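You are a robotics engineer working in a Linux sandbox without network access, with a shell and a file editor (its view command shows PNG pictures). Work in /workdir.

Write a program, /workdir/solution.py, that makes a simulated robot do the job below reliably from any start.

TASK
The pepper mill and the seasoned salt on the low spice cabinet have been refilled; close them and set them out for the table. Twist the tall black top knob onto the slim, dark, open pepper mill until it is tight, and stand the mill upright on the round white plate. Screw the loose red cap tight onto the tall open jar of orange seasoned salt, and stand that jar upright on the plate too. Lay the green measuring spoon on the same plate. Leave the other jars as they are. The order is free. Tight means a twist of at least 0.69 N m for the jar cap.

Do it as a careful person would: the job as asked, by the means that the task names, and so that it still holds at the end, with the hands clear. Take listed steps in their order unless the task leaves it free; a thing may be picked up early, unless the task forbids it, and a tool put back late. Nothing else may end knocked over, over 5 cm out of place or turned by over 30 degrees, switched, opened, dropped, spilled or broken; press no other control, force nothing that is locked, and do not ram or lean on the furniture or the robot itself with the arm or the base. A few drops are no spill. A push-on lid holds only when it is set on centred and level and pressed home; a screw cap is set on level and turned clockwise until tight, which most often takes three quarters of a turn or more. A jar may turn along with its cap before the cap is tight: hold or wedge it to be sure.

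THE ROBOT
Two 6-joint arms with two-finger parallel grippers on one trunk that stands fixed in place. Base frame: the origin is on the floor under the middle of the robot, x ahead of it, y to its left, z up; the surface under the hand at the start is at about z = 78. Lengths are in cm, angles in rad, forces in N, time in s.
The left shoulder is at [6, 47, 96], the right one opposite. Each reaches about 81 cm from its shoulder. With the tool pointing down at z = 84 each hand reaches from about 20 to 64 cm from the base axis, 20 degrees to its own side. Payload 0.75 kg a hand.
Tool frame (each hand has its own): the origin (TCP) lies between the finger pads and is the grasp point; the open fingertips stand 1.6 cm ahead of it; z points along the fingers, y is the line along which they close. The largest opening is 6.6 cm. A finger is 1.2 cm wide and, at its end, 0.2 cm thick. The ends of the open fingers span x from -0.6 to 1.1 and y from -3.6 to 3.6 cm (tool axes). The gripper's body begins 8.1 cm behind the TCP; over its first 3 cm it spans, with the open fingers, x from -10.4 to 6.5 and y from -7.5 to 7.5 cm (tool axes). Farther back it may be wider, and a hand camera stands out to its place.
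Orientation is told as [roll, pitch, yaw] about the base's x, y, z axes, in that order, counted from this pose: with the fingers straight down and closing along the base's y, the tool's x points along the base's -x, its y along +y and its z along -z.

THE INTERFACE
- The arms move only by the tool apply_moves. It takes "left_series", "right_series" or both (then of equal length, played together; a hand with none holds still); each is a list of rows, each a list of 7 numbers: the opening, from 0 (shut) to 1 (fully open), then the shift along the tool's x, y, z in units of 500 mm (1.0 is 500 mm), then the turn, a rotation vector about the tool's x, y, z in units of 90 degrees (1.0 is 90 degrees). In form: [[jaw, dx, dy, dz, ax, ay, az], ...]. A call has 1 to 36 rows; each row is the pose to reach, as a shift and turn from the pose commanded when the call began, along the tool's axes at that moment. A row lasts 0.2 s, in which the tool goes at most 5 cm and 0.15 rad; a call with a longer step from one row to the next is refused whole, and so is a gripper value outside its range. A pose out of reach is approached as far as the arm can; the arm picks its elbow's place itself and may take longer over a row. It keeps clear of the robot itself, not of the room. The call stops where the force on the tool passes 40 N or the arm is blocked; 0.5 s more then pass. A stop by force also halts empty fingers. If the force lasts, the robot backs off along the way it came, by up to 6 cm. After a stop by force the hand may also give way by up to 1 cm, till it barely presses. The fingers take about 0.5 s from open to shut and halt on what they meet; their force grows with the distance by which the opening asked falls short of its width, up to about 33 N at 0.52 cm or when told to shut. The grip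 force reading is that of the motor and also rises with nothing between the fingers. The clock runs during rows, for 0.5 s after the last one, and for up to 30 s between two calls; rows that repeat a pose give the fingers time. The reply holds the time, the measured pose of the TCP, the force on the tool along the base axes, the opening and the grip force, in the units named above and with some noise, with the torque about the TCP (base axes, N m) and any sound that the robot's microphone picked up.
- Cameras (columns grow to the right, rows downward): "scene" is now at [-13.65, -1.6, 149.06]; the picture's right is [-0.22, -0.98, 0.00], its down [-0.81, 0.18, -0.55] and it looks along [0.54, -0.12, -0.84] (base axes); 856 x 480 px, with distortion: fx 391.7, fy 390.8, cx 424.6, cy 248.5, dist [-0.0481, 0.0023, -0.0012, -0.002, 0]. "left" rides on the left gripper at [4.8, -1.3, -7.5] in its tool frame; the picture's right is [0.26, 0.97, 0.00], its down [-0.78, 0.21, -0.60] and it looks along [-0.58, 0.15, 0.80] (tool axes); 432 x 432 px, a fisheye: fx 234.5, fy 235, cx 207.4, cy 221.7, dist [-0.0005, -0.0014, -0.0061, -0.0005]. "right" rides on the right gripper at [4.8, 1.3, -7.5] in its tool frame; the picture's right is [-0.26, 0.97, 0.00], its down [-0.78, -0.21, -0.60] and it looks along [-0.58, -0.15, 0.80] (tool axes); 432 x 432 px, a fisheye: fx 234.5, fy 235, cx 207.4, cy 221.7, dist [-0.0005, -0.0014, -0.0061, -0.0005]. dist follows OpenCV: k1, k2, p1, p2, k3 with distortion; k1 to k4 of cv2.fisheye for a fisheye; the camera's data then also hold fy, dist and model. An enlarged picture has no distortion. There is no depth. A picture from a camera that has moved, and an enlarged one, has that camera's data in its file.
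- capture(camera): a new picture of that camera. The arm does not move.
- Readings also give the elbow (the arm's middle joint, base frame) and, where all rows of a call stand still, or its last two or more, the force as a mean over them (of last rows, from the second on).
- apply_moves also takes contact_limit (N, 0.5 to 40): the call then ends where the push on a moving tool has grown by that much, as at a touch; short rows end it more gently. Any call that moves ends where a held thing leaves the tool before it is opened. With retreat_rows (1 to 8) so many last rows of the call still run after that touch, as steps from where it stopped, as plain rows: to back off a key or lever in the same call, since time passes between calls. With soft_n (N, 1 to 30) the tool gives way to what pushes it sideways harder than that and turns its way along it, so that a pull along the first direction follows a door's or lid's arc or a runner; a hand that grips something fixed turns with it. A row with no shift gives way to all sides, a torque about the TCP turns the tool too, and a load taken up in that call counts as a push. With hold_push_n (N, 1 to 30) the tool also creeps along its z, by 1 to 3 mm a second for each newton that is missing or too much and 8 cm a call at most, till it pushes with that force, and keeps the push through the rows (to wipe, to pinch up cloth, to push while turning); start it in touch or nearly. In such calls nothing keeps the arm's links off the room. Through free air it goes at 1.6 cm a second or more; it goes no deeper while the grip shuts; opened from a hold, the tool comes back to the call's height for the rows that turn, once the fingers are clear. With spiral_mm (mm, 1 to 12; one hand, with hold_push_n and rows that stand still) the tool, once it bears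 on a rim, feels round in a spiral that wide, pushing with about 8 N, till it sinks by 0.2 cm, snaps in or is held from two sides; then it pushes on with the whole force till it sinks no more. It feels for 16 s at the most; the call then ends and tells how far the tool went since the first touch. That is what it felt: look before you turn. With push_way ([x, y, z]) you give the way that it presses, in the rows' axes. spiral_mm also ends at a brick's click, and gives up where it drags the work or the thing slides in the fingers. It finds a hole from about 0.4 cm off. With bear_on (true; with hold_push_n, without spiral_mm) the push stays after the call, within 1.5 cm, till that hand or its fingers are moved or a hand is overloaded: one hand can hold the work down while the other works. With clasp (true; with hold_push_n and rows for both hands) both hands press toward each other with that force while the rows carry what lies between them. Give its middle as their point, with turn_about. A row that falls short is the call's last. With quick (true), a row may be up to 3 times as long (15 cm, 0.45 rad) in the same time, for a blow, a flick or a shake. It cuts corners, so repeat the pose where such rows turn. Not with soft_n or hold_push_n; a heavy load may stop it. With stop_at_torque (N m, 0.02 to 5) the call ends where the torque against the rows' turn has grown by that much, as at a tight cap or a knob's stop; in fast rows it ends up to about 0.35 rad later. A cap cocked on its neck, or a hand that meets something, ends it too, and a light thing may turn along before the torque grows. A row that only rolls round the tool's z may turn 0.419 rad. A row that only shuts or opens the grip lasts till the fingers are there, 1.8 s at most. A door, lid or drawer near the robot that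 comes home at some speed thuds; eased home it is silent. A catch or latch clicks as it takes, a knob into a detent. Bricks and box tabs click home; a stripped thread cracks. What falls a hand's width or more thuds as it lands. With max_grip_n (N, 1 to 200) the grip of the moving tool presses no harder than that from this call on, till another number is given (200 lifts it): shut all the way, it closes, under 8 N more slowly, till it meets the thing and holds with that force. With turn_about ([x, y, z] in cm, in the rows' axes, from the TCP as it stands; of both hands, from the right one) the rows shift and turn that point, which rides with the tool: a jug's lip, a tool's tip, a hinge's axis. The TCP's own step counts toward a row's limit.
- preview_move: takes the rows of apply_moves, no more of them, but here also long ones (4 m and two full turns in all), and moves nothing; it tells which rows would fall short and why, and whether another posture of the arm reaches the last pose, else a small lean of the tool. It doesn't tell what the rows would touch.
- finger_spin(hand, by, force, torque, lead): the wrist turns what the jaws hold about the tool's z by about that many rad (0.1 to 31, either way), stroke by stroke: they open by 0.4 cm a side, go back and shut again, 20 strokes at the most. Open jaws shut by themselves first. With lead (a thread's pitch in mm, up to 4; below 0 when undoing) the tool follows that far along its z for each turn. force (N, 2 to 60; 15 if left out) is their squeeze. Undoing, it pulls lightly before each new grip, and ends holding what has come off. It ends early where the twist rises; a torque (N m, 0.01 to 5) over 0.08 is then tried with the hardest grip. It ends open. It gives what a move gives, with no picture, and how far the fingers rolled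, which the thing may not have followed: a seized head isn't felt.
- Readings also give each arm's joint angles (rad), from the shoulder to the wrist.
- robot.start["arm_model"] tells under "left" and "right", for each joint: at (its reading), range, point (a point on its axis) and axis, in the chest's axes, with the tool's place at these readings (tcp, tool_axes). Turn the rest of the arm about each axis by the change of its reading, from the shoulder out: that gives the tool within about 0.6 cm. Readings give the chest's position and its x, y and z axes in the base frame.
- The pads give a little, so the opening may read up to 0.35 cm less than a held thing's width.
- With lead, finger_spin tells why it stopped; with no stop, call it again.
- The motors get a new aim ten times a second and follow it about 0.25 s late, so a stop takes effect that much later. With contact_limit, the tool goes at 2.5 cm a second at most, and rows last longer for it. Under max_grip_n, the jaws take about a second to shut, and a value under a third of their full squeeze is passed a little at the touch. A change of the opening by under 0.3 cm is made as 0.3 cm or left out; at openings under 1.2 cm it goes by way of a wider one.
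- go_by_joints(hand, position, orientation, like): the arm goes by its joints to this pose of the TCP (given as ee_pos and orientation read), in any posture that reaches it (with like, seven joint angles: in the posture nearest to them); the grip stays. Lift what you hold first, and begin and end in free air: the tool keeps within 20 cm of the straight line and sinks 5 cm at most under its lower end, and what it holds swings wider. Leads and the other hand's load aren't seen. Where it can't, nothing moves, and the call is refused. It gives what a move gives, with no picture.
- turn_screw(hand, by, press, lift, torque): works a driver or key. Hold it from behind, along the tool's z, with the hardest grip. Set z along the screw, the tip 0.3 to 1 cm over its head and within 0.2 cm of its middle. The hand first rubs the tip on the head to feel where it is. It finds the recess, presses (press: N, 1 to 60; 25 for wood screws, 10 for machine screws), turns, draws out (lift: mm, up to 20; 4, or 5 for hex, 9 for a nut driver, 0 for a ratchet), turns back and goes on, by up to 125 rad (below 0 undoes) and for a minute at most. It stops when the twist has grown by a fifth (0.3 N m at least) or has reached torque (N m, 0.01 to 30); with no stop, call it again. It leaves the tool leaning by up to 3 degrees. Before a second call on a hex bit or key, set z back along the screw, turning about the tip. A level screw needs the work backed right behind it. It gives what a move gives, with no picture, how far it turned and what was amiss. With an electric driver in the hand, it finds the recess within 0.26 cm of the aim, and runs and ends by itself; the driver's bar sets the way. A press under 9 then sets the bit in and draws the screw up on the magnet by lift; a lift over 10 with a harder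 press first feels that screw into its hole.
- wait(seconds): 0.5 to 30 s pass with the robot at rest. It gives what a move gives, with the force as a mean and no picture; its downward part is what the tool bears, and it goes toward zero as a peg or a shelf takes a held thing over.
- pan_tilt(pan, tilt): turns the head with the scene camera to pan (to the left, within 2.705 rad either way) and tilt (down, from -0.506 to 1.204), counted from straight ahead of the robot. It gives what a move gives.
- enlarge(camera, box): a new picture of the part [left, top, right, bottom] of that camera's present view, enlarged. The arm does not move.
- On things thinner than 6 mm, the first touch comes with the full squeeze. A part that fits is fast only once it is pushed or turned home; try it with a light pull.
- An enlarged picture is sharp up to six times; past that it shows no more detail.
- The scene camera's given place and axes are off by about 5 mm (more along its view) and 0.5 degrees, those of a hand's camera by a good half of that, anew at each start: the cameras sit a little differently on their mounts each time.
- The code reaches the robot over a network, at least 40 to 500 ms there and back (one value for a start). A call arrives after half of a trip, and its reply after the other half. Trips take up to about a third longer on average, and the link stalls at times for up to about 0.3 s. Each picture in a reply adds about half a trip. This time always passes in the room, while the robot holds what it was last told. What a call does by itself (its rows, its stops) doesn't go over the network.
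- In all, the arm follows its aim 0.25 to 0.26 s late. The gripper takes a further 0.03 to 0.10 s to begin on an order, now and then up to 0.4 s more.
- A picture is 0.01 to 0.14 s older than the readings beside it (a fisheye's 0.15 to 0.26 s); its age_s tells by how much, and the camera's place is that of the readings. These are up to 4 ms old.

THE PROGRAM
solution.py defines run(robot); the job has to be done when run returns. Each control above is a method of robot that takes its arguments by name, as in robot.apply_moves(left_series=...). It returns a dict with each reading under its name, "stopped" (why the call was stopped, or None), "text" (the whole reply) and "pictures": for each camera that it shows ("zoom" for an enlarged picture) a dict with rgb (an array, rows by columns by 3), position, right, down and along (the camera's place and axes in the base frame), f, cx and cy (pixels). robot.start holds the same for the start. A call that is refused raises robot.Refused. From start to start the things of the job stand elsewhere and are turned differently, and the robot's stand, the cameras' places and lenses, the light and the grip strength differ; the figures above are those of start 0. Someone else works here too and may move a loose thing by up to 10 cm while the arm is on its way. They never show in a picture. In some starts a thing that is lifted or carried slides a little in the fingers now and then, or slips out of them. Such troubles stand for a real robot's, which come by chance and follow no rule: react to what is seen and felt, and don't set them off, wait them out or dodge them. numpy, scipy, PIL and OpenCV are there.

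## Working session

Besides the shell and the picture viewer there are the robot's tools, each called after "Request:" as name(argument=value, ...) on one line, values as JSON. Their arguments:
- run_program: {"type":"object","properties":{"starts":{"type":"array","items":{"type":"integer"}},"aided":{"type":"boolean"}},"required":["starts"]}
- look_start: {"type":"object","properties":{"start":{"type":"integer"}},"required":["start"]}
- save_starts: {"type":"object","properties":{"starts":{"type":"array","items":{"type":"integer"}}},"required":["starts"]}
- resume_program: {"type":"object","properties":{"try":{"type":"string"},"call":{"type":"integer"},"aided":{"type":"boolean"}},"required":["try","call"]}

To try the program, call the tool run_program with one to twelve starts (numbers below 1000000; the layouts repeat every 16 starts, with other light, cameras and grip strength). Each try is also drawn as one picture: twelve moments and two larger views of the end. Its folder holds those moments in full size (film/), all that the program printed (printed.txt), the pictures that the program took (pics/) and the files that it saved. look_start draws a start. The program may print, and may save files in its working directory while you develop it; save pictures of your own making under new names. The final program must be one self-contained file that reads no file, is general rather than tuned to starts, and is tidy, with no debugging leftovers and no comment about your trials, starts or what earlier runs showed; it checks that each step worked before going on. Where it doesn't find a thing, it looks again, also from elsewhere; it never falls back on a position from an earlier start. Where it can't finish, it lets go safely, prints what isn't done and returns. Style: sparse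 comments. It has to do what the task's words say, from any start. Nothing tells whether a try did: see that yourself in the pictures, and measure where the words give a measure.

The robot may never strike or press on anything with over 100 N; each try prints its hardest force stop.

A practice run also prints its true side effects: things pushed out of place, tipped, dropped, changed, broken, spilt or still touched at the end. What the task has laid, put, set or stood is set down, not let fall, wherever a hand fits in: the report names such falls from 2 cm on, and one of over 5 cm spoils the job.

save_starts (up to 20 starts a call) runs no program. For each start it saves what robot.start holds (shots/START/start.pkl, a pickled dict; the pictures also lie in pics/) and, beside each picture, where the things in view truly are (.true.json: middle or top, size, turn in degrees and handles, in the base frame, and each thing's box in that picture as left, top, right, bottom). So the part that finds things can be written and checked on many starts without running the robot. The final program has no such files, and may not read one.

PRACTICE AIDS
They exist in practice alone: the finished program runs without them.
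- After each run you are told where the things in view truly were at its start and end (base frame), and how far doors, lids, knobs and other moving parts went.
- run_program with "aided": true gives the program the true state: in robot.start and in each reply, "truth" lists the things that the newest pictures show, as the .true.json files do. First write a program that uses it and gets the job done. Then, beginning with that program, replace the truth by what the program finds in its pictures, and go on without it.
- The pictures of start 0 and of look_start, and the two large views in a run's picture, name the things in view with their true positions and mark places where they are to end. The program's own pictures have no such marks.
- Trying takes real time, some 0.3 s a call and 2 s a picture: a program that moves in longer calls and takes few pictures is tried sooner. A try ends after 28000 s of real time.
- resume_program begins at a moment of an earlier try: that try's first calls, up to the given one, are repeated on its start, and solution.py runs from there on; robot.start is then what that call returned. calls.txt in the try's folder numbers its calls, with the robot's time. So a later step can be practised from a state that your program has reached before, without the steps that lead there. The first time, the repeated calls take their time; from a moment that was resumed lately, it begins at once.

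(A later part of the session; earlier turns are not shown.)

View /workdir/dev/z.png

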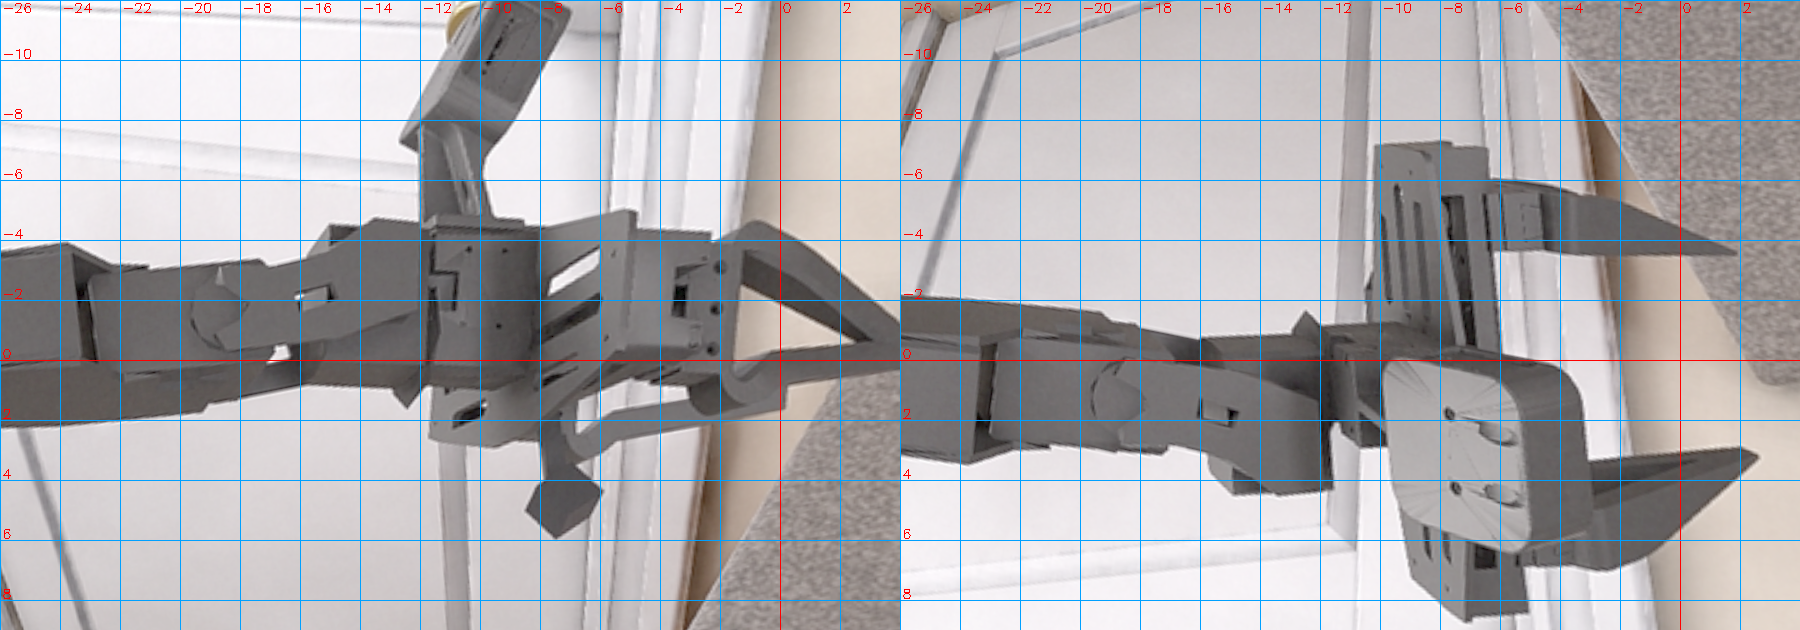

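```bash
cd /workdir; mkdir -p src; cat > src/a_base.py <<'EOF'
"""Cap the pepper mill and the salt jar, and set them out on the plate with the spoon.

Lengths are in cm, angles in rad. A pose is (position, 3x3 matrix of the tool's axes).
"""
import cv2
import numpy as np
from scipy import ndimage
from scipy.optimize import least_squares
from scipy.spatial.transform import Rotation

TABLE = 78.0
UP = np.array([0.0, 0.0, 1.0])
DEG = np.pi / 180


class Trouble(Exception):
    """A step did not work out."""


# ---------------------------------------------------------------- geometry

def norm(v):
    return np.linalg.norm(v, axis=-1)


def unit(v):
    v = np.asarray(v, float)
    return v / (norm(v)[..., None] + 1e-12)


def rot(v):
    return cv2.Rodrigues(np.asarray(v, float))[0]


def rotvec(R):
    return Rotation.from_matrix(R).as_rotvec()


def rx(a):
    c, s = np.cos(a), np.sin(a)
    return np.array([[1, 0, 0], [0, c, -s], [0, s, c]])


def ry(a):
    c, s = np.cos(a), np.sin(a)
    return np.array([[c, 0, s], [0, 1, 0], [-s, 0, c]])


def rz(a):
    c, s = np.cos(a), np.sin(a)
    return np.array([[c, -s, 0], [s, c, 0], [0, 0, 1]])


def heading(a):
    return np.array([np.cos(a), np.sin(a), 0.0])


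def bearing(v):
    return np.arctan2(v[1], v[0])


def wrap(a):
    return (a + np.pi) % (2 * np.pi) - np.pi


def at_height(p, z):
    return np.array([p[0], p[1], z], float)


def angle_between(a, b):
    return np.arccos(np.clip(unit(a) @ unit(b), -1, 1))


def turn_onto(a, b):
    return rot(unit(np.cross(a, b)) * angle_between(a, b))


def blend(a, b, t):
    return a[0] + t * (b[0] - a[0]), a[1] @ rot(t * rotvec(a[1].T @ b[1]))


def shifted(pose, by):
    return pose[0] + by, pose[1]


# -------------------------------------------------------------- kinematics

SIDE = {"left": -1, "right": 1}
UPPER_ARM = np.array([5.955, 0.0, 30.0])
FOREARM = 30.0
HAND = 19.975
FLANGE = np.array([[0.0, 0, 1], [0, 1, 0], [-1, 0, 0]])
Q_LOW = np.array([-2.9, -1.7, 0.68, -1.5, -1.7, -2.9])
Q_HIGH = np.array([2.9, 1.12, 2.9, 1.5, 2.08, 2.9])


def tool_axes(yaw, pitch=np.pi / 2, roll=0.0):
    """Fingers pointing along the heading yaw and down by pitch."""
    return rz(yaw) @ ry(pitch) @ rx(roll) @ FLANGE


def shoulder(side):
    return np.array([6.0, -47.0 * SIDE[side], 96.0])


def forward(side, q):
    """Pose of the tool and place of the elbow."""
    s = SIDE[side]
    upper = rz(s * q[0]) @ ry(q[1])
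    elbow = shoulder(side) + upper @ UPPER_ARM
    fore = upper @ ry(q[2] - np.pi / 2)
    R = fore @ rx(s * q[3]) @ ry(q[4]) @ rx(s * q[5]) @ FLANGE
    return elbow + FOREARM * fore[:, 0] + HAND * R[:, 2], R, elbow


def inverse(side, pose):
    """Joint angles with the elbow up and the forearm rolled least, or None out of reach."""
    s, (p, R) = SIDE[side], pose
    d = p - HAND * R[:, 2] - shoulder(side)
    span, upper = norm(d), norm(UPPER_ARM)
    if not 8 < span < upper + FOREARM - 0.01:
        return None
    crook = np.arctan2(UPPER_ARM[0], UPPER_ARM[2])
    lift = np.arccos(d[2] / span) - crook - np.arccos((upper ** 2 + span ** 2 - FOREARM ** 2) / (2 * upper * span))
    bend = np.pi + crook - np.arccos((upper ** 2 + FOREARM ** 2 - span ** 2) / (2 * upper * FOREARM))
    M = (rz(bearing(d)) @ ry(lift + bend - np.pi / 2)).T @ R @ FLANGE.T
    g = 1.0 if M[2, 0] <= 0 else -1.0
    return np.array([s * bearing(d), lift, bend, s * np.arctan2(g * M[1, 0], -g * M[2, 0]),
                     g * np.arccos(np.clip(M[0, 0], -1, 1)), s * np.arctan2(g * M[0, 1], g * M[0, 2])])


# ----------------------------------------------------------------- cameras

class View:
    """A picture with its lens and pose."""

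    def __init__(self, picture):
        self.rgb = picture["rgb"]
        self.p = np.array(picture["position"], float)
        u, _, vt = np.linalg.svd(np.array([picture["right"], picture["down"], picture["along"]], float).T)
        self.R = u @ vt
        self.f = np.array([picture["f"], picture.get("fy", picture["f"])])
        self.c = np.array([picture["cx"], picture["cy"]])
        self.model = picture.get("model")
        self.k = np.array(picture.get("dist", np.zeros(5)), float)

    def posed(self, p, R):
        other = object.__new__(View)
        other.__dict__.update(self.__dict__, p=p, R=R)
        return other

    def _stretch(self, t):
        t2, k = np.minimum(t * t, 1.6), self.k
        return 1 + t2 * (k[0] + t2 * (k[1] + t2 * (k[2] + t2 * k[3])))

    def project(self, points):
        d = (np.asarray(points, float) - self.p) @ self.R
        if self.model == "fisheye":
            r = np.hypot(d[..., 0], d[..., 1]) + 1e-9
            t = np.arctan2(r, d[..., 2])
            return d[..., :2] * (t * self._stretch(t) / r)[..., None] * self.f + self.c
        xy = d[..., :2] / np.maximum(d[..., 2:], 1e-3)
        if self.model:
            x, y = xy[..., 0], xy[..., 1]
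            r2, (k1, k2, p1, p2, k3) = np.minimum(x * x + y * y, 3), self.k
            m = 1 + r2 * (k1 + r2 * (k2 + r2 * k3))
            xy = np.stack([x * m + 2 * p1 * x * y + p2 * (r2 + 2 * x * x),
                           y * m + p1 * (r2 + 2 * y * y) + 2 * p2 * x * y], -1)
        return xy * self.f + self.c

    def rays(self, pixels):
        xy = (np.asarray(pixels, float) - self.c) / self.f
        if self.model == "fisheye":
            r = t = norm(xy) + 1e-9
            for _ in range(6):
                t = r / self._stretch(t)
            d = np.concatenate([xy * (np.sin(t) / r)[..., None], np.cos(t)[..., None]], -1)
        else:
            if self.model:
                xy = cv2.undistortPoints(xy.reshape(-1, 1, 2), np.eye(3), self.k).reshape(xy.shape)
            d = unit(np.concatenate([xy, np.ones(xy.shape[:-1] + (1,))], -1))
        return d @ self.R.T

    def hit(self, pixels, z):
        d = self.rays(pixels)
        return self.p + d * ((z - self.p[2]) / d[..., 2])[..., None]

    def inside(self, pixels, margin=2):
        h, w = self.rgb.shape[:2]
        ok = (pixels >= margin).all(-1) & (pixels[..., 0] < w - margin) & (pixels[..., 1] < h - margin)
        return ok & (norm(pixels - self.c) < self.f[0]) if self.model == "fisheye" else ok


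def sample(image, pixels):
    uv = np.asarray(pixels, np.float32)
    flat = uv if uv.ndim == 3 else uv.reshape(1, -1, 2)
    out = cv2.remap(image, flat[..., 0], flat[..., 1], cv2.INTER_LINEAR, borderValue=0)
    return out.reshape(uv.shape[:-1] + image.shape[2:])


# ---------------------------------------- locating a camera by the top's grain

CELL = 0.1
GRID = np.stack(np.meshgrid(np.arange(17, 72, CELL), np.arange(-48, 34, CELL), [TABLE], indexing="ij"), -1)[:, :, 0]


def grain(view):
    """The view laid flat on the cabinet top: its fine pattern, and where that may be the top."""
    pixels = view.project(GRID)
    rgb = sample(view.rgb, pixels).astype(np.float32)
    grey = np.log(rgb.mean(2) + 5)
    fine = cv2.GaussianBlur(grey, (0, 0), 1.0) - cv2.GaussianBlur(grey, (0, 0), 4)
    smooth = cv2.GaussianBlur(rgb, (0, 0), 1.5)
    ok = view.inside(pixels) & (np.ptp(smooth, axis=2) < 0.35 * smooth.max(2)) & (np.abs(fine) < 0.25)
    ok = cv2.erode(ok.astype(np.uint8), np.ones((7, 7))) > 0
    return (ok * fine / np.sqrt(cv2.GaussianBlur(fine * fine * ok, (0, 0), 6) + 1e-4)).astype(np.float32), ok


def match_grain(view, chart, search, half):
    """Pairs of a pixel of the view and the point of the chart that looks the same."""
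    pattern, ok = grain(view)
    padded = cv2.copyMakeBorder(chart, *[search] * 4, cv2.BORDER_CONSTANT, value=0)
    seen, found = [], []
    for i in range(half, GRID.shape[0] - half, 22):
        for j in range(half, GRID.shape[1] - half, 22):
            patch = np.s_[i - half:i + half, j - half:j + half]
            if not ok[i, j] or ok[patch].mean() < 0.85 or unit(view.p - GRID[i, j])[2] < 0.45:
                continue
            window = padded[i - half:i + half + 2 * search, j - half:j + half + 2 * search]
            m = cv2.matchTemplate(window, pattern[patch], cv2.TM_CCORR) / (2 * half) ** 2
            _, best, _, (b, a) = cv2.minMaxLoc(m)
            if best > 0.27 and 0 < a < 2 * search and 0 < b < 2 * search:
                da = (m[a - 1, b] - m[a + 1, b]) / (2 * (m[a - 1, b] - 2 * best + m[a + 1, b]))
                db = (m[a, b - 1] - m[a, b + 1]) / (2 * (m[a, b - 1] - 2 * best + m[a, b + 1]))
                seen.append(GRID[i, j] - [CELL / 2, CELL / 2, 0])
                found.append(seen[-1] + CELL * np.array([a + da - search, b + db - search, 0]))
    return view.project(np.reshape(seen, (-1, 3))), np.reshape(found, (-1, 3))


def locate(view, chart):
    """Rays in the camera's axes and the chart points they meet, or None."""
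    for search, half in ((50, 20), (10, 16), (4, 16)):
        pixels, points = match_grain(view, chart, search, half)
        if len(points) < 12:
            return None
        if search > 10:
            rays = view.rays(pixels) @ view.R
            good = cv2.solvePnPRansac(points - view.p, rays[:, :2] / rays[:, 2:], np.eye(3), None,
                                      reprojectionError=0.012, iterationsCount=500, flags=cv2.SOLVEPNP_AP3P)[3]
            if good is None or len(good) < 8:
                return None
            pixels, points = pixels[good[:, 0]], points[good[:, 0]]
        fit = least_squares(lambda x: (view.posed(view.p + x[:3], rot(x[3:]) @ view.R).project(points) - pixels).ravel(),
                            np.zeros(6), loss="cauchy", f_scale=1.0)
        view = view.posed(view.p + fit.x[:3], rot(fit.x[3:]) @ view.R)
    good = np.flatnonzero(norm(fit.fun.reshape(-1, 2)) < 0.8)
    if len(good) < 25:
        return None
    good = good[::len(good) // 90 + 1]
    return view.rays(pixels[good]) @ view.R, points[good]
EOF
cat > src/b_rig.py <<'EOF'


# ------------------------------------------------------------- the robot

FULL_OPENING = 6.6
ARM_SPREAD = np.array([2 * DEG] * 6 + [0.3] * 3 + [0.4 * DEG] * 3 + [0.15] * 3 + [0.15 * DEG] * 3)
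HEAD_SPREAD = np.array([0.6] * 3 + [0.5 * DEG] * 3)


def true_joints(side, q, errors):
    """Joint readings corrected for their zero and for the sag under the arm's weight."""
    p, R, elbow = forward(side, q)
    out, base = heading(SIDE[side] * q[0]), shoulder(side)
    wrist = p - HAND * R[:, 2]
    hand = 0.07 * (0.5 * (p + wrist) - wrist) @ out
    fore = hand + 0.11 * (wrist - elbow) @ out
    sag = errors[15:18] * [fore + 0.19 * (elbow - base) @ out - 6, fore - 3, hand * np.cos(q[3])]
    return q + errors[:6] + [0, sag[0], sag[1], 0, sag[2], 0]


def true_camera(side, q, view, errors):
    p0, R0, _ = forward(side, q)
    p, R, _ = forward(side, true_joints(side, q, errors))
    return p + errors[12:15] + R @ (R0.T @ (view.p - p0) + errors[6:9]), R @ rot(errors[9:12]) @ R0.T @ view.R


class Arm:
    """One arm, moved by true poses; it allows for the errors of its readings and for friction."""

    def __init__(self, rig, side):
        self.rig, self.side = rig, side
        self.errors = np.zeros(len(ARM_SPREAD))
        self.opening = FULL_OPENING
        self.load = None
        self.lag = {1: np.array([1, 3, 5, 3, 2, 2]) / 1e3, -1: np.array([-3, -24, -8, 0, -4, -2]) / 1e3}
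        self.commanded = self.q

    def reading(self, name):
        return self.rig.readings[f"{self.side}_{name}"]

    @property
    def q(self):
        return np.delete(self.reading("joint angles"), 2)

    def pose_at(self, q):
        p, R, _ = forward(self.side, true_joints(self.side, q, self.errors))
        return p + self.errors[12:15], R

    @property
    def pose(self):
        return self.pose_at(self.q)

    def joints(self, pose):
        """The readings at which the tool truly has this pose, or None."""
        q = inverse(self.side, shifted(pose, -self.errors[12:15]))
        if q is None:
            return None
        q = 2 * q - true_joints(self.side, q, self.errors)
        return q if (q > Q_LOW).all() and (q < Q_HIGH).all() else None

    def between(self, a, b, step):
        (p0, R0, _), (p1, R1, _) = forward(self.side, a), forward(self.side, b)
        n = int(max(norm(p1 - p0) / step, np.abs(b - a).sum() / (0.06 * step + 0.03),
                    norm(rotvec(R0.T @ R1)) / 0.09)) + 1
        return [a + (b - a) * (i + 1) / n for i in range(n)]

    def line(self, start, end, step=2.0):
        n = int(max(norm(end[0] - start[0]) / step, norm(rotvec(start[1].T @ end[1])) / 0.2)) + 1
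        path = [self.joints(blend(start, end, (i + 1) / n)) for i in range(n)]
        return None if any(q is None for q in path) else path

    def send(self, aims, **options):
        """Play joint aims as rows; gives the reason for a stop, or None."""
        p0, R0, _ = forward(self.side, self.commanded)
        rows = []
        for q in aims:
            p, R, _ = forward(self.side, q)
            rows.append([self.opening / FULL_OPENING, *(R0.T @ (p - p0) / 50), *(rotvec(R0.T @ R) / (np.pi / 2))])
        reply = self.rig.call("apply_moves", **{f"{self.side}_series": np.round(rows, 6).tolist()}, **options)
        self.commanded = self.q if reply["stopped"] else aims[-1]
        return reply["stopped"]

    def follow(self, path, step=2.5, settle=2, **options):
        """Go through these joint readings, each joint led by the lag it shows in its direction."""
        fine, last = [], self.q
        for q in path:
            fine += self.between(last, q, step)
            last = q
        lead, way, last, aims = self.commanded - self.q, np.zeros(6), self.q, []
        start = last
        for q in fine:
            for sign, pick in ((1, np.maximum), (-1, np.minimum)):
                going = sign * (q - last) > 0.0012
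                lead = np.where(going, pick(lead, self.lag[sign]) if len(fine) < 3 else self.lag[sign], lead)
                way = np.where(going, np.where(way * sign > 0, way, 0) + q - last, way)
            aims.append(q + lead)
            last = q
        for i in range(0, len(aims), 32):
            part = aims[i:i + 32]
            stopped = self.send(part + part[-1:] * (settle if i + 32 >= len(aims) else 0), **options)
            if stopped:
                return stopped
        lag = self.commanded - self.q
        if settle and np.abs(self.q - last).max() < 0.02:
            for sign in (1, -1):
                self.lag[sign] = np.where(sign * way > 0.012, 0.4 * self.lag[sign] + 0.6 * lag, self.lag[sign])
        return None

    def go(self, pose, step=2.0, **options):
        path = self.line(self.pose, pose, step)
        if path is None:
            raise Trouble(f"the {self.side} hand can't reach {np.round(pose[0], 1)}")
        return self.follow(path, step, **options)

    def miss(self, pose):
        p, R = self.pose
        return max(norm(pose[0] - p), 10 * norm(rotvec(R.T @ pose[1])))

    def reach(self, pose, step=2.0, within=0.12):
        """Go to a pose in free air and correct until the readings agree."""
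        for _ in range(5):
            if self.go(pose, step):
                raise Trouble(f"the {self.side} arm was stopped")
            if self.miss(pose) < within:
                break

    def jaws(self, opening, force=200):
        self.opening = min(opening, FULL_OPENING)
        self.send([self.commanded] * 3, max_grip_n=force)
        return self.reading("opening")


class Rig:
    """The robot with both arms and its cameras, calibrated against the cabinet top."""

    def __init__(self, robot):
        self.robot = robot
        self.readings = robot.start
        self.arms = {side: Arm(self, side) for side in SIDE}
        self.head = np.zeros(6)
        self.scene = self.chart = None
        self.sightings = []

    def call(self, name, **arguments):
        reply = getattr(self.robot, name)(**arguments)
        if "left_ee_pos" in reply:
            self.readings = reply
        return reply

    def true_scene(self, view, head=None):
        head = self.head if head is None else head
        return view.posed(view.p + view.R @ head[:3], view.R @ rot(head[3:]))

    def aim_head(self, pan, tilt):
        self.call("pan_tilt", pan=pan, tilt=tilt)
        self.scene = View(self.call("capture", camera="scene")["pictures"]["scene"])

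    def zoom(self, point, times):
        """An enlarged scene picture round a point, as the camera gives it."""
        h, w = self.scene.rgb.shape[:2]
        half = np.array([w, h]) / (2 * times)
        centre = np.clip(self.true_scene(self.scene).project(point), half, [w, h] - half)
        box = [int(round(v)) for v in (*(centre - half), *(centre + half))]
        return View(self.call("enlarge", camera="scene", box=box)["pictures"]["zoom"])

    def make_chart(self, views):
        self.chart, self.chart_view = np.zeros(GRID.shape[:2], np.float32), views[0]
        for view in views:
            pattern, ok = grain(view)
            self.chart[ok] = pattern[ok]

    def hand_picture(self, arm):
        self.call("wait", seconds=0.5)
        return View(self.call("capture", camera=arm.side)["pictures"][arm.side]), arm.q

    def sight(self, arm, view, q):
        """Keep what a hand's picture tells about that arm's errors."""
        pairs = locate(view, self.chart)
        if pairs is not None:
            rays, points = pairs
            self.sightings.append((arm.side, q, view, rays, (points - self.chart_view.p) @ self.chart_view.R))
        return pairs is not None

    def calibrate(self):
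        n = len(ARM_SPREAD)
        spread = np.r_[HEAD_SPREAD, ARM_SPREAD, ARM_SPREAD]
        place = {"left": slice(6, 6 + n), "right": slice(6 + n, 6 + 2 * n)}

        def misfit(x, sighting):
            side, q, view, rays, chart_rays = sighting
            scene = self.true_scene(self.chart_view, x[:6])
            d = chart_rays @ scene.R.T
            p, R = true_camera(side, q, view, x[place[side]])
            seen = unit((scene.p + d * (TABLE - scene.p[2]) / d[:, 2:] - p) @ R)
            return (seen - rays).ravel() * 3000 / np.sqrt(len(rays))

        x = np.r_[self.head, self.arms["left"].errors, self.arms["right"].errors]
        for _ in range(3):
            H, g = np.diag(spread ** -2.0), x / spread ** 2
            for sighting in self.sightings:
                r = misfit(x, sighting)
                J = np.zeros((len(r), len(x)))
                for i in np.r_[0:6, place[sighting[0]]]:
                    J[:, i] = (misfit(x + 1e-5 * (np.arange(len(x)) == i), sighting) - r) / 1e-5
                H, g = H + J.T @ J, g + J.T @ r
            x = x - np.linalg.solve(H, g)
        self.head = x[:6]
        for side, arm in self.arms.items():
            arm.errors = x[place[side]]
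        return [norm(misfit(x, s)) for s in self.sightings]


def parked(side):
    return np.array([20.0, -34.0 * SIDE[side], 113.0]), tool_axes(0.0)


SURVEY_POSES = [((28, 12, 105), 0, 90, 0), ((28, 10, 105), 0, 90, -80), ((32, 4, 106), -58, 65, 40),
                ((42, -8, 109), -57, 25, 160), ((32, 10, 110), -55, 5, 160), ((33, 14, 106), -50, 80, 110)]


def self_calibrate(rig):
    for arm in rig.arms.values():
        arm.go(shifted(arm.pose, 4 * UP), settle=0)
        arm.follow([arm.joints(parked(arm.side))])
    rig.aim_head(0.0, 0.95)
    views = [rig.zoom([40, -5, TABLE], 2.2), rig.zoom([33, 10, TABLE], 3.8), rig.zoom([33, -16, TABLE], 3.8)]
    rig.make_chart(views)
    for arm in rig.arms.values():
        s = -SIDE[arm.side]
        for (x, y, z), yaw, pitch, roll in SURVEY_POSES:
            arm.follow([arm.joints((np.array([x, s * y, z], float), tool_axes(s * yaw * DEG, pitch * DEG, s * roll * DEG)))], 3.0)
            rig.sight(arm, *rig.hand_picture(arm))
        arm.follow([arm.joints(parked(arm.side))], 3.0)
    return rig.calibrate(), views
EOF
cat > dev/util.py <<'EOF'


import pickle
np.set_printoptions(precision=2, suppress=True, linewidth=200)
LOG = []
def tidy(r): return {k: v for k, v in r.items() if k != 'pictures'}
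def keep(tag, rig, view, **kw):
    LOG.append(dict(tag=tag, view=dict(view.__dict__), r=tidy(rig.readings), **kw))
def dump(): pickle.dump(LOG, open('log.pkl', 'wb'))
def truth(rig, near=None):
    if near is not None:
        h, w = 480, 856
    r = rig.call('capture', camera='scene'); out = {}
    for t in r['truth']:
        n = t['name']
        if n == 'jar cap': n = {51: 'cap', 50: 'cap', 33: 'knob'}.get(int(round(10 * t['size'][0])), 'other')
        out[{'peppercorns jar': 'mill', 'seasoned salt jar': 'salt', 'dinner plate': 'plate', 'teaspoon measure': 'spoon'}.get(n, n)] = t
    return out
def brief(T, *names): return ' | '.join(f"{n} {T[n]['centre']} yaw {T[n]['yaw']} tilt {T[n]['tilt']}" for n in names if n in T)
def state(arm):
    p, R = arm.pose
    return f"{arm.side} p {p} z {np.round(R[:,2]/DEG,1)} yaw {bearing(-R[:,0])/DEG:.1f} F {arm.reading('force')} T {arm.reading('ft_torque')} open {arm.reading('opening')} grip {arm.reading('grasp_force')}"
def save_cal(rig):
    pickle.dump((rig.head, {s: (a.errors, a.lag) for s, a in rig.arms.items()}), open('cal.pkl', 'wb'))
    print('CAL =', repr((np.round(rig.head, 5).tolist(), {s: np.round(a.errors, 5).tolist() for s, a in rig.arms.items()})))
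def load_cal(rig, cal):
    rig.head = np.array(cal[0])
    for s, a in rig.arms.items(): a.errors = np.array(cal[1][s]); a.opening = a.reading('opening') if a.reading('grasp_force') < 3 else 0
    rig.scene = View(rig.call("capture", camera="scene")["pictures"]["scene"])
EOF
cat > dev/e3.py <<'EOF'
def run(robot):
    rig = Rig(robot); L, Rr = rig.arms['left'], rig.arms['right']
    fit, views = self_calibrate(rig); print(np.array(fit)); save_cal(rig)
    for v in views: keep('map', rig, rig.true_scene(v))
    for s in rig.sightings: keep('hand', rig, s[2].posed(*true_camera(s[0], s[1], s[2], rig.arms[s[0]].errors)), side=s[0])
    cam = rig.true_scene(rig.scene).p
    for k,(roll, op) in enumerate(((0, 0.0), (1, 6.6))):
        mid = np.array([27, 18, 108.]); ray = unit(mid - cam); z = unit(np.cross(ray, UP))
        R = np.array([np.cross(ray, z), ray, z]).T
        if R[2,0] > 0: R = R @ rz(np.pi)
        if roll: R = R @ rz(np.pi/2) if abs(L.joints((mid+7*z, R@rz(np.pi/2)))[5])<abs(L.joints((mid+7*z, R@rz(-np.pi/2)))[5]) else R @ rz(-np.pi/2)
        L.opening = op
        L.follow([L.joints((mid + 7 * z, R))]); L.reach((mid + 7 * z, R))
        keep('grip', rig, rig.true_scene(rig.zoom(mid, 2.4)), pose=L.pose)
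    L.follow([L.joints(parked('left'))])
    T = truth(rig); print(brief(T, 'cap', 'salt'))
    c = np.array(T['cap']['centre']); j = np.array(T['salt']['centre']); R = tool_axes(-60 * DEG)
    L.follow([L.joints((at_height(c, 100), R))])
    L.reach((at_height(c, 86), R)); print(state(L))
    v, q = rig.hand_picture(L); keep('hover', rig, v.posed(*true_camera('left', q, v, L.errors)), pose=L.pose)
    L.reach((at_height(c, 80.1), R), 1.0); print(state(L))
    L.jaws(0); print(state(L), brief(truth(rig), 'cap'))
    L.reach((at_height(c, 99), R)); print(state(L), brief(truth(rig), 'cap'))
    L.reach((at_height(j, 99), R)); L.reach((at_height(j, 97.6), R)); print(state(L), brief(truth(rig), 'cap', 'salt'))
    v, q = rig.hand_picture(L); keep('over', rig, v.posed(*true_camera('left', q, v, L.errors)), pose=L.pose)
    keep('over', rig, rig.true_scene(rig.zoom(at_height(j, 93), 6)), pose=L.pose)
    dump()
EOF
cat src/a_base.py src/b_rig.py dev/util.py dev/e3.py > solution.py; python3 -c "import solution"
```

```text
(no output)
```

Request:
run_program(starts=[13], aided=true)

```text
start 13: the program crashed; ended at 159 s after 69 calls; force stops 1, the hardest at 43 N; side effects: none; picture: runs/005_start13/film.png
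truly, at the start (base frame, cm): peppercorns jar middle [34.1, -1.2, 84.2], turned 102.0 degrees; dinner plate middle [51.0, 0.0, 79.2], turned -90.0 degrees; seasoned salt jar middle [37.9, 20.1, 86.4], turned 167.0 degrees; teaspoon measure middle [34.6, -21.9, 78.4], turned 17.0 degrees; jar cap middle [45.0, -22.0, 93.5], turned -72.0 degrees; spray cap middle [27.0, -34.0, 97.0], turned -75.0 degrees; jar cap middle [27.0, 2.0, 79.8], turned -90.0 degrees; meat tenderizer jar middle [45.0, -22.0, 86.1], turned -72.0 degrees; jar cap middle [28.0, 17.0, 79.1], turned -90.0 degrees; jar cap middle [53.0, -25.4, 94.5], turned -72.0 degrees; cooking spray can middle [27.0, -34.0, 88.0], turned -75.0 degrees; jar cap middle [43.0, -36.8, 97.0], turned -72.0 degrees; onion salt jar middle [63.7, 10.1, 120.5], turned -52.0 degrees; jar cap middle [30.0, -38.9, 89.5], turned -72.0 degrees; ranch mix box middle [62.1, -18.3, 103.3], turned -90.0 degrees; garlic powder jar middle [63.7, -13.7, 105.6], turned -57.0 degrees
truly, at the end (base frame, cm): peppercorns jar middle [34.1, -1.2, 84.2], turned 102.0 degrees; dinner plate middle [51.0, 0.0, 79.2], turned -90.0 degrees; seasoned salt jar middle [38.2, 19.6, 86.5], turned 167.0 degrees; teaspoon measure middle [34.6, -21.9, 78.4], turned 17.0 degrees; jar cap middle [28.0, 17.0, 79.1], turned -90.0 degrees; jar cap middle [27.0, 2.0, 79.8], turned -90.0 degrees; spray cap middle [27.0, -34.0, 97.0], turned -75.0 degrees; jar cap middle [30.0, -38.9, 89.5], turned -72.0 degrees; cooking spray can middle [27.0, -34.0, 88.0], turned -75.0 degrees; jar cap middle [43.0, -36.8, 97.0], turned -72.0 degrees; jar cap middle [33.0, -43.0, 85.7], turned -72.0 degrees; popcorn salt jar middle [30.0, -38.9, 84.1], turned -72.0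 degrees; wide spice cabinet drawer middle [37.1, -8.7, 64.7], slid to 0.0 (shut 0.0, open 30.0); jar cap middle [45.0, -22.0, 93.5], turned -72.0 degrees; steak seasoning jar middle [43.0, -36.8, 87.9], turned -72.0 degrees; white pepper jar middle [33.0, -43.0, 82.1], turned -72.0 degrees
truly, parts that move: wide spice cabinet drawer slides from 0 (shut) to 300 (open) mm: 0 at the start, 0 to 0 on the way, 0 at the end
[4.11 3.23 3.99 4.04 4.12 3.21 3.26 2.73 2.49 3.62 2.37 1.65]
CAL = ([-0.21705, -0.12926, -0.38684, -0.00289, -0.01251, -0.00667], {'left': [0.0047, 0.00206, 0.00035, -0.07411, 0.04804, -0.02676, 0.30599, -0.02183, -0.44078, -0.01075, -0.00577, 0.00125, 0.04626, -0.26254, -0.21827, -0.00044, 0.00253, 0.00068], 'right': [0.03193, 0.01036, -0.01612, -0.04451, -0.01305, -0.06286, -0.23584, 0.04104, -0.09177, 0.00433, -0.00449, -0.00296, -0.03878, 0.24896, -0.18044, -0.00065, 0.00082, -0.00049]})
cap [28.0, 17.0, 79.1] yaw -90.0 tilt 0 | salt [37.9, 20.1, 86.4] yaw 167.0 tilt 0
left p [28.   16.87 86.  ] z [ -0.   -0.3 -57.3] yaw -59.9 F [-3.9, 3.6, -5.4] T [0.23, 0.11, -0.03] open 6.59 grip 0.1
Traceback (most recent call last):
  File "solution.py", line 544, in run
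    L.reach((at_height(c, 80.1), R), 1.0); print(state(L))
    ~~~~~~~^^^^^^^^^^^^^^^^^^^^^^^^^^^^^^
  File "solution.py", line 383, in reach
    raise Trouble(f"the {self.side} arm was stopped")
<run_path>.Trouble: the left arm was stopped
```

View /workdir/runs/005_start13/film/11_159s.png

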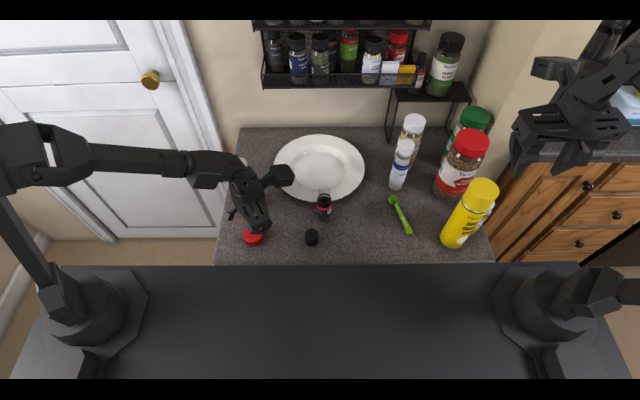

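```bash
cd /workdir; ls runs/005_start13/film runs/005_start13/pics | tr '\n' ' '; tail -22 runs/005_start13/calls.txt | tr '\n' ';'
```

```text
runs/005_start13/film: 00_0s.png 01_11s.png 02_17s.png 03_32s.png 04_48s.png 05_65s.png 06_84s.png 07_100s.png 08_117s.png 09_133s.png 10_143s.png 11_159s.png  runs/005_start13/pics: 000_left.json 000_left.png 000_right.json 000_right.png 000_scene.json 000_scene.png 008_scene.json 008_scene.png 009_zoom.json 009_zoom.png 010_zoom.json 010_zoom.png 011_zoom.json 011_zoom.png 015_left.json 015_left.png 019_left.json 019_left.png 024_left.json 024_left.png 028_left.json 028_left.png 032_left.json 032_left.png 036_left.json 036_left.png 041_right.json 041_right.png 045_right.json 045_right.png 050_right.json 050_right.png 054_right.json 054_right.png 058_right.json 058_right.png 062_right.json 062_right.png 070_zoom.json 070_zoom.png 075_zoom.json 075_zoom.png 078_scene.json 078_scene.png 087_left.json 087_left.png 48 109.0 s capture;49 117.4 s apply_moves;50 123.8 s apply_moves;51 125.2 s apply_moves;52 126.5 s apply_moves;53 127.9 s apply_moves;54 128.1 s enlarge;55 133.0 s apply_moves;56 134.3 s apply_moves;57 135.7 s apply_moves;58 135.9 s enlarge;59 143.2 s apply_moves;60 143.4 s capture;61 147.3 s apply_moves;62 150.0 s apply_moves;63 151.3 s apply_moves;64 152.7 s apply_moves;65 154.0 s apply_moves;66 155.4 s apply_moves;67 156.6 s wait;68 156.8 s capture;69 159.0 s apply_moves;
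```

```bash
cd /workdir; cat > dev/common.py <<'EOF'
import json,pickle,glob,sys
from PIL import Image
for f in sorted(glob.glob('/workdir/src/[a-z]_*.py')): exec(compile(open(f).read(),f,'exec'))
np.set_printoptions(precision=2,suppress=True,linewidth=200)
def loadpic(path):
    d=json.load(open(path+'.json')); d['rgb']=np.array(Image.open(path+'.png').convert('RGB')); return View(d)
def asview(d):
    v=object.__new__(View); v.__dict__.update(d); return v
def save(im,name='dev/z.png'): Image.fromarray(np.clip(im,0,255).astype('uint8')).save(name)
EOF
cat > dev/t6.py <<'EOF'
exec(open('dev/common.py').read())
head=np.array([-0.21705, -0.12926, -0.38684, -0.00289, -0.01251, -0.00667]); outs=[]
for n,roll in (('070',0),('075',1)):
    v=loadpic(f'runs/005_start13/pics/{n}_zoom'); v=v.posed(v.p+v.R@head[:3],v.R@rot(head[3:]))
    mid = np.array([27, 18, 108.]); ray = unit(mid - v.p); z = unit(np.cross(ray, UP)); R = np.array([np.cross(ray, z), ray, z]).T
    if R[2,0] > 0: R = R @ rz(np.pi)
    p=mid+7*z; print(R.T@(v.p-p))
    S=30; zz,aa=np.meshgrid(np.arange(-26*S,4*S)/S,np.arange(-12*S,9*S)/S)
    im=(255*(sample(v.rgb,v.project(p+zz[...,None]*R[:,2]+aa[...,None]*R[:,0]))/255)**0.5).astype('uint8').copy()
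    for z in range(-26,4,2): cv2.line(im,((z+26)*S,0),((z+26)*S,2000),(255,0,0) if z==0 else (0,160,255),1); cv2.putText(im,str(z),((z+26)*S+2,12),0,.45,(255,0,0))
    for a in range(-12,9,2): cv2.line(im,(0,(a+12)*S),(2000,(a+12)*S),(255,0,0) if a==0 else (0,160,255),1); cv2.putText(im,str(a),(2,(a+12)*S-2),0,.45,(255,0,0))
    outs.append(im)
save(np.hstack(outs))
EOF
python3 dev/t6.py
```

```text
[  0.   -60.71  -7.  ]
[  0.   -60.71  -7.  ]
```

View /workdir/dev/z.png

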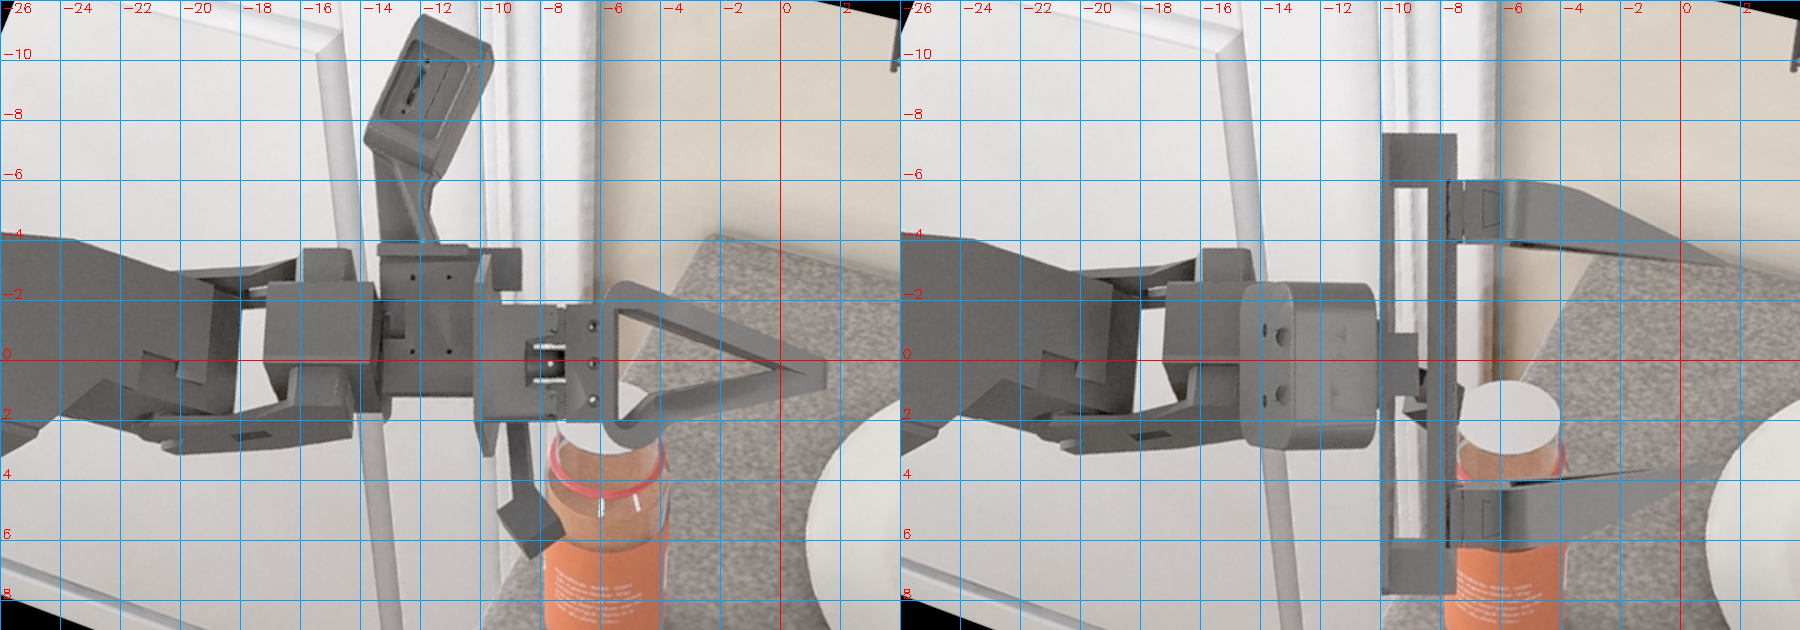

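```bash
cd /workdir; cat > dev/e3.py <<'EOF'
def run(robot):
    try: main(robot)
    finally: dump()
def main(robot):
    rig = Rig(robot); L, Rr = rig.arms['left'], rig.arms['right']
    fit, views = self_calibrate(rig); print(np.array(fit)); save_cal(rig)
    for v in views: keep('map', rig, rig.true_scene(v))
    for s in rig.sightings: keep('hand', rig, s[2].posed(*true_camera(s[0], s[1], s[2], rig.arms[s[0]].errors)), side=s[0])
    T = truth(rig); print(brief(T, 'cap', 'salt'))
    c = np.array(T['cap']['centre']); j = np.array(T['salt']['centre']); R = tool_axes(-125 * DEG)
    L.follow([L.joints((at_height(c, 100), R))])
    L.reach((at_height(c, 86), R)); print(state(L))
    v, q = rig.hand_picture(L); keep('hover', rig, v.posed(*true_camera('left', q, v, L.errors)), pose=L.pose)
    L.reach((at_height(c, 80.1), R), 1.0); print(state(L))
    L.jaws(0); print(state(L), brief(truth(rig), 'cap'))
    L.reach((at_height(c, 99), R)); print(state(L), brief(truth(rig), 'cap'))
    R = tool_axes(0)
    L.reach((at_height(j, 99), R)); L.reach((at_height(j, 97.6), R)); print(state(L), brief(truth(rig), 'cap', 'salt'))
    v, q = rig.hand_picture(L); keep('over', rig, v.posed(*true_camera('left', q, v, L.errors)), pose=L.pose)
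    keep('over', rig, rig.true_scene(rig.zoom(at_height(j, 93), 6)), pose=L.pose)
    print(L.lag)
EOF
cat src/a_base.py src/b_rig.py dev/util.py dev/e3.py > solution.py; python3 -c "import solution"
```

```text
(no output)
```

Request:
run_program(starts=[13], aided=true)

```text
start 13: the program ran to its end; ended at 157 s after 73 calls; force stops 0; side effects: seasoned salt/cap is still touched; picture: runs/006_start13/film.png
truly, at the start (base frame, cm): peppercorns jar middle [34.1, -1.2, 84.2], turned 102.0 degrees; dinner plate middle [51.0, 0.0, 79.2], turned -90.0 degrees; seasoned salt jar middle [37.9, 20.1, 86.4], turned 167.0 degrees; teaspoon measure middle [34.6, -21.9, 78.4], turned 17.0 degrees; jar cap middle [45.0, -22.0, 93.5], turned -72.0 degrees; spray cap middle [27.0, -34.0, 97.0], turned -75.0 degrees; jar cap middle [27.0, 2.0, 79.8], turned -90.0 degrees; meat tenderizer jar middle [45.0, -22.0, 86.1], turned -72.0 degrees; jar cap middle [28.0, 17.0, 79.1], turned -90.0 degrees; jar cap middle [53.0, -25.4, 94.5], turned -72.0 degrees; cooking spray can middle [27.0, -34.0, 88.0], turned -75.0 degrees; jar cap middle [43.0, -36.8, 97.0], turned -72.0 degrees; onion salt jar middle [63.7, 10.1, 120.5], turned -52.0 degrees; jar cap middle [30.0, -38.9, 89.5], turned -72.0 degrees; ranch mix box middle [62.1, -18.3, 103.3], turned -90.0 degrees; garlic powder jar middle [63.7, -13.7, 105.6], turned -57.0 degrees
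truly, at the end (base frame, cm): peppercorns jar middle [34.1, -1.2, 84.2], turned 102.0 degrees; dinner plate middle [51.0, 0.0, 79.2], turned -90.0 degrees; seasoned salt jar middle [37.9, 20.1, 86.4], turned 167.0 degrees; teaspoon measure middle [34.6, -21.9, 78.4], turned 17.0 degrees; jar cap middle [38.3, 19.4, 96.7], turned 35.0 degrees; spray cap middle [27.0, -34.0, 97.0], turned -75.0 degrees; jar cap middle [30.0, -38.9, 89.5], turned -72.0 degrees; jar cap middle [27.0, 2.0, 79.8], turned -90.0 degrees; cooking spray can middle [27.0, -34.0, 88.0], turned -75.0 degrees; jar cap middle [43.0, -36.8, 97.0], turned -72.0 degrees; celery salt jar middle [63.7, 5.0, 106.0], turned -45.0 degrees; jar cap middle [33.0, -43.0, 85.7], turned -72.0 degrees; popcorn salt jar middle [30.0, -38.9, 84.1], turned -72.0 degrees; jar cap middle [63.7, 5.0, 111.1], turned -45.0 degrees; allspice jar middle [69.4, 11.2, 105.9], turned -82.0 degrees; bay leaves jar middle [63.7, -0.6, 106.0], turned -48.0 degrees
[4.46 2.93 4.09 3.56 4.48 3.83 2.25 2.57 2.7  3.06 1.67 1.84]
CAL = ([-0.22894, -0.18486, -0.26123, -0.00294, -0.01189, -0.00659], {'left': [0.00475, 0.00648, -0.00284, -0.07426, 0.04693, -0.02718, 0.28961, -0.03516, -0.45288, -0.01072, -0.0058, 0.00086, 0.04099, -0.2069, -0.19323, -0.00067, 0.00204, 0.00017], 'right': [0.03152, 0.01316, -0.01861, -0.04516, -0.01412, -0.06281, -0.26198, 0.05537, -0.06974, 0.00435, -0.0043, -0.0029, -0.0409, 0.19259, -0.14146, -0.00077, 0.002, 0.00053]})
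cap [28.0, 17.0, 79.1] yaw -90.0 tilt 0 | salt [37.9, 20.1, 86.4] yaw 167.0 tilt 0
left p [28.02 17.02 85.99] z [  0.2   0.1 -57.3] yaw -125.0 F [2.6, -3.4, 5.1] T [0.25, 0.31, 0.04] open 6.6 grip 0.1
left p [27.98 17.   80.05] z [  0.1   0.1 -57.3] yaw -124.8 F [-8.2, 9.0, 0.4] T [-0.27, -0.27, -0.02] open 6.6 grip 0.1
left p [28.05 16.89 80.19] z [  0.    0.1 -57.3] yaw -125.4 F [-8.0, 11.5, 1.5] T [-0.35, -0.18, 0.04] open 4.93 grip 33.4 cap [28.5, 16.6, 79.3] yaw -91.0 tilt 0
left p [27.95 16.97 99.08] z [ -0.   -0.  -57.3] yaw -125.0 F [1.8, -2.2, -6.8] T [-0.09, 0.03, 0.0] open 4.93 grip 32.8 cap [28.4, 16.5, 98.1] yaw -90.0 tilt 0
left p [37.97 20.1  97.56] z [ -0.2  -0.2 -57.3] yaw 0.1 F [-10.3, 6.5, -3.2] T [-0.02, -0.16, 0.01] open 4.93 grip 33.2 cap [38.3, 19.4, 96.6] yaw 35.0 tilt 0 | salt [37.9, 20.1, 86.4] yaw 167.0 tilt 0
{1: array([0.  , 0.01, 0.01, 0.  , 0.  , 0.  ]), -1: array([-0.  , -0.02, -0.01,  0.01, -0.  , -0.01])}
```

```bash
cd /workdir; cat > dev/t7.py <<'EOF'
exec(open('dev/common.py').read())
L=pickle.load(open('runs/006_start13/log.pkl','rb'))
a=[asview(e['view']).rgb for e in L if e['tag'] in('hover','over')]
save(np.hstack([np.pad(x,((0,480-x.shape[0]),(0,0),(0,0))) for x in a]))
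EOF
python3 dev/t7.py
```

```text
(no output)
```

View /workdir/dev/z.png

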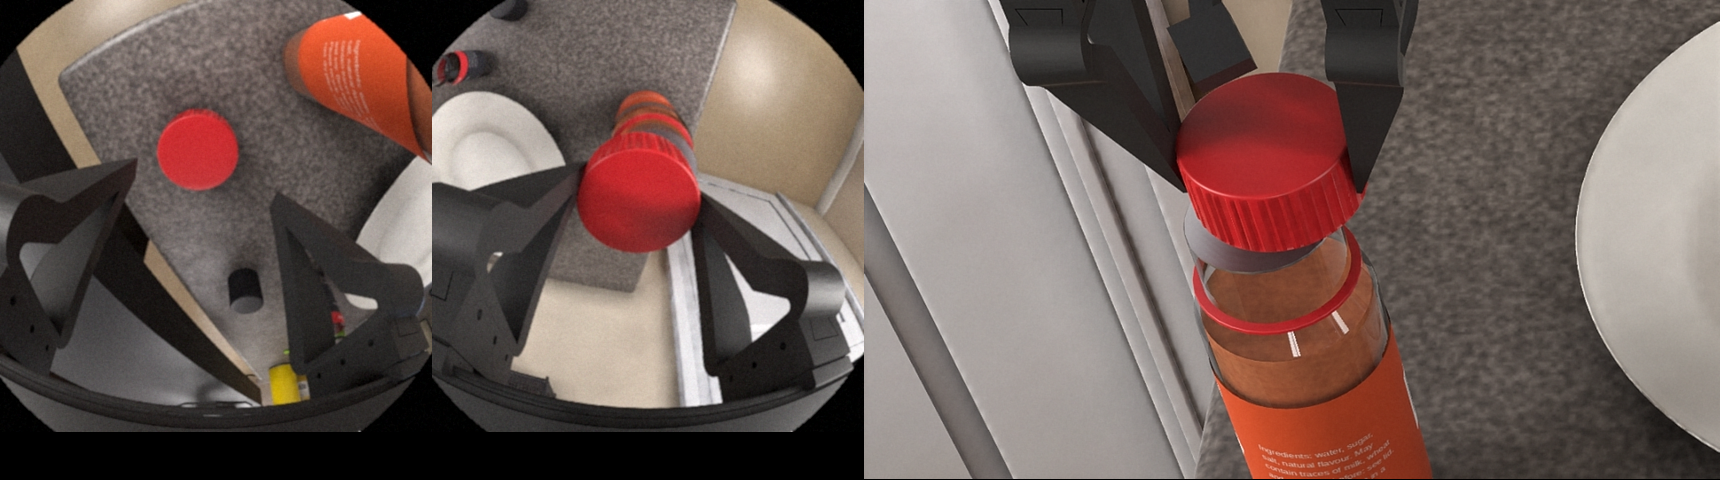

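```bash
cd /workdir; cat > dev/e4.py <<'EOF'
CAL = ([-0.22894, -0.18486, -0.26123, -0.00294, -0.01189, -0.00659], {'left': [0.00475, 0.00648, -0.00284, -0.07426, 0.04693, -0.02718, 0.28961, -0.03516, -0.45288, -0.01072, -0.0058, 0.00086, 0.04099, -0.2069, -0.19323, -0.00067, 0.00204, 0.00017], 'right': [0.03152, 0.01316, -0.01861, -0.04516, -0.01412, -0.06281, -0.26198, 0.05537, -0.06974, 0.00435, -0.0043, -0.0029, -0.0409, 0.19259, -0.14146, -0.00077, 0.002, 0.00053]})
def run(robot):
    try: main(robot)
    finally: dump()
def short(arm):
    p,R=arm.pose; return f"p {p} yaw {bearing(-R[:,0])/DEG:.0f} F {arm.reading('force')} Tz {arm.reading('ft_torque')[2]} o {arm.reading('opening')}"
def main(robot):
    rig = Rig(robot); rig.call('wait',seconds=0.5); L, Rr = rig.arms['left'], rig.arms['right']
    for a in (L,Rr): a.commanded=a.q
    load_cal(rig,CAL); R=tool_axes(0)
    for off in ((0,0),(0,0.2),(0.35,0),(0,-0.5),(0,0)):
        T=truth(rig); d=np.array(T['salt']['centre'])-T['cap']['centre']; p=L.pose[0]+[d[0]+off[0],d[1]+off[1],0]
        L.reach((at_height(p,97.6),R),1.0); print('OFF',off,brief(truth(rig),'cap','salt'))
        for z in (96.8,96.2,95.6,95.0,94.4):
            s=L.go((at_height(p,z),R),0.4); print('  ',z,s or '',short(L))
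            if L.pose[0][2]>z+0.7: break
        print('  ',brief(truth(rig),'cap','salt'))
        if off!=(0,0) or 'again' in locals(): pass
        if off==(0,0) and 'again' in locals(): break
        again=1
        L.reach((at_height(L.pose[0],98.2),R),1.0)
    keep('on', rig, rig.true_scene(rig.zoom(at_height(p, 93), 6)), pose=L.pose)
    for k in range(1,9):
        s=L.go((at_height(p,94.6),tool_axes(-k*20*DEG)),0.6); print(k*20,s or '',short(L), brief(truth(rig),'cap','salt') if k%2==0 else '')
    keep('on', rig, rig.true_scene(rig.zoom(at_height(p, 93), 6)), pose=L.pose)
    print(rig.readings['text'])
EOF
cat src/a_base.py src/b_rig.py dev/util.py dev/e4.py > solution.py; python3 -c "import solution"
```

```text
(no output)
```

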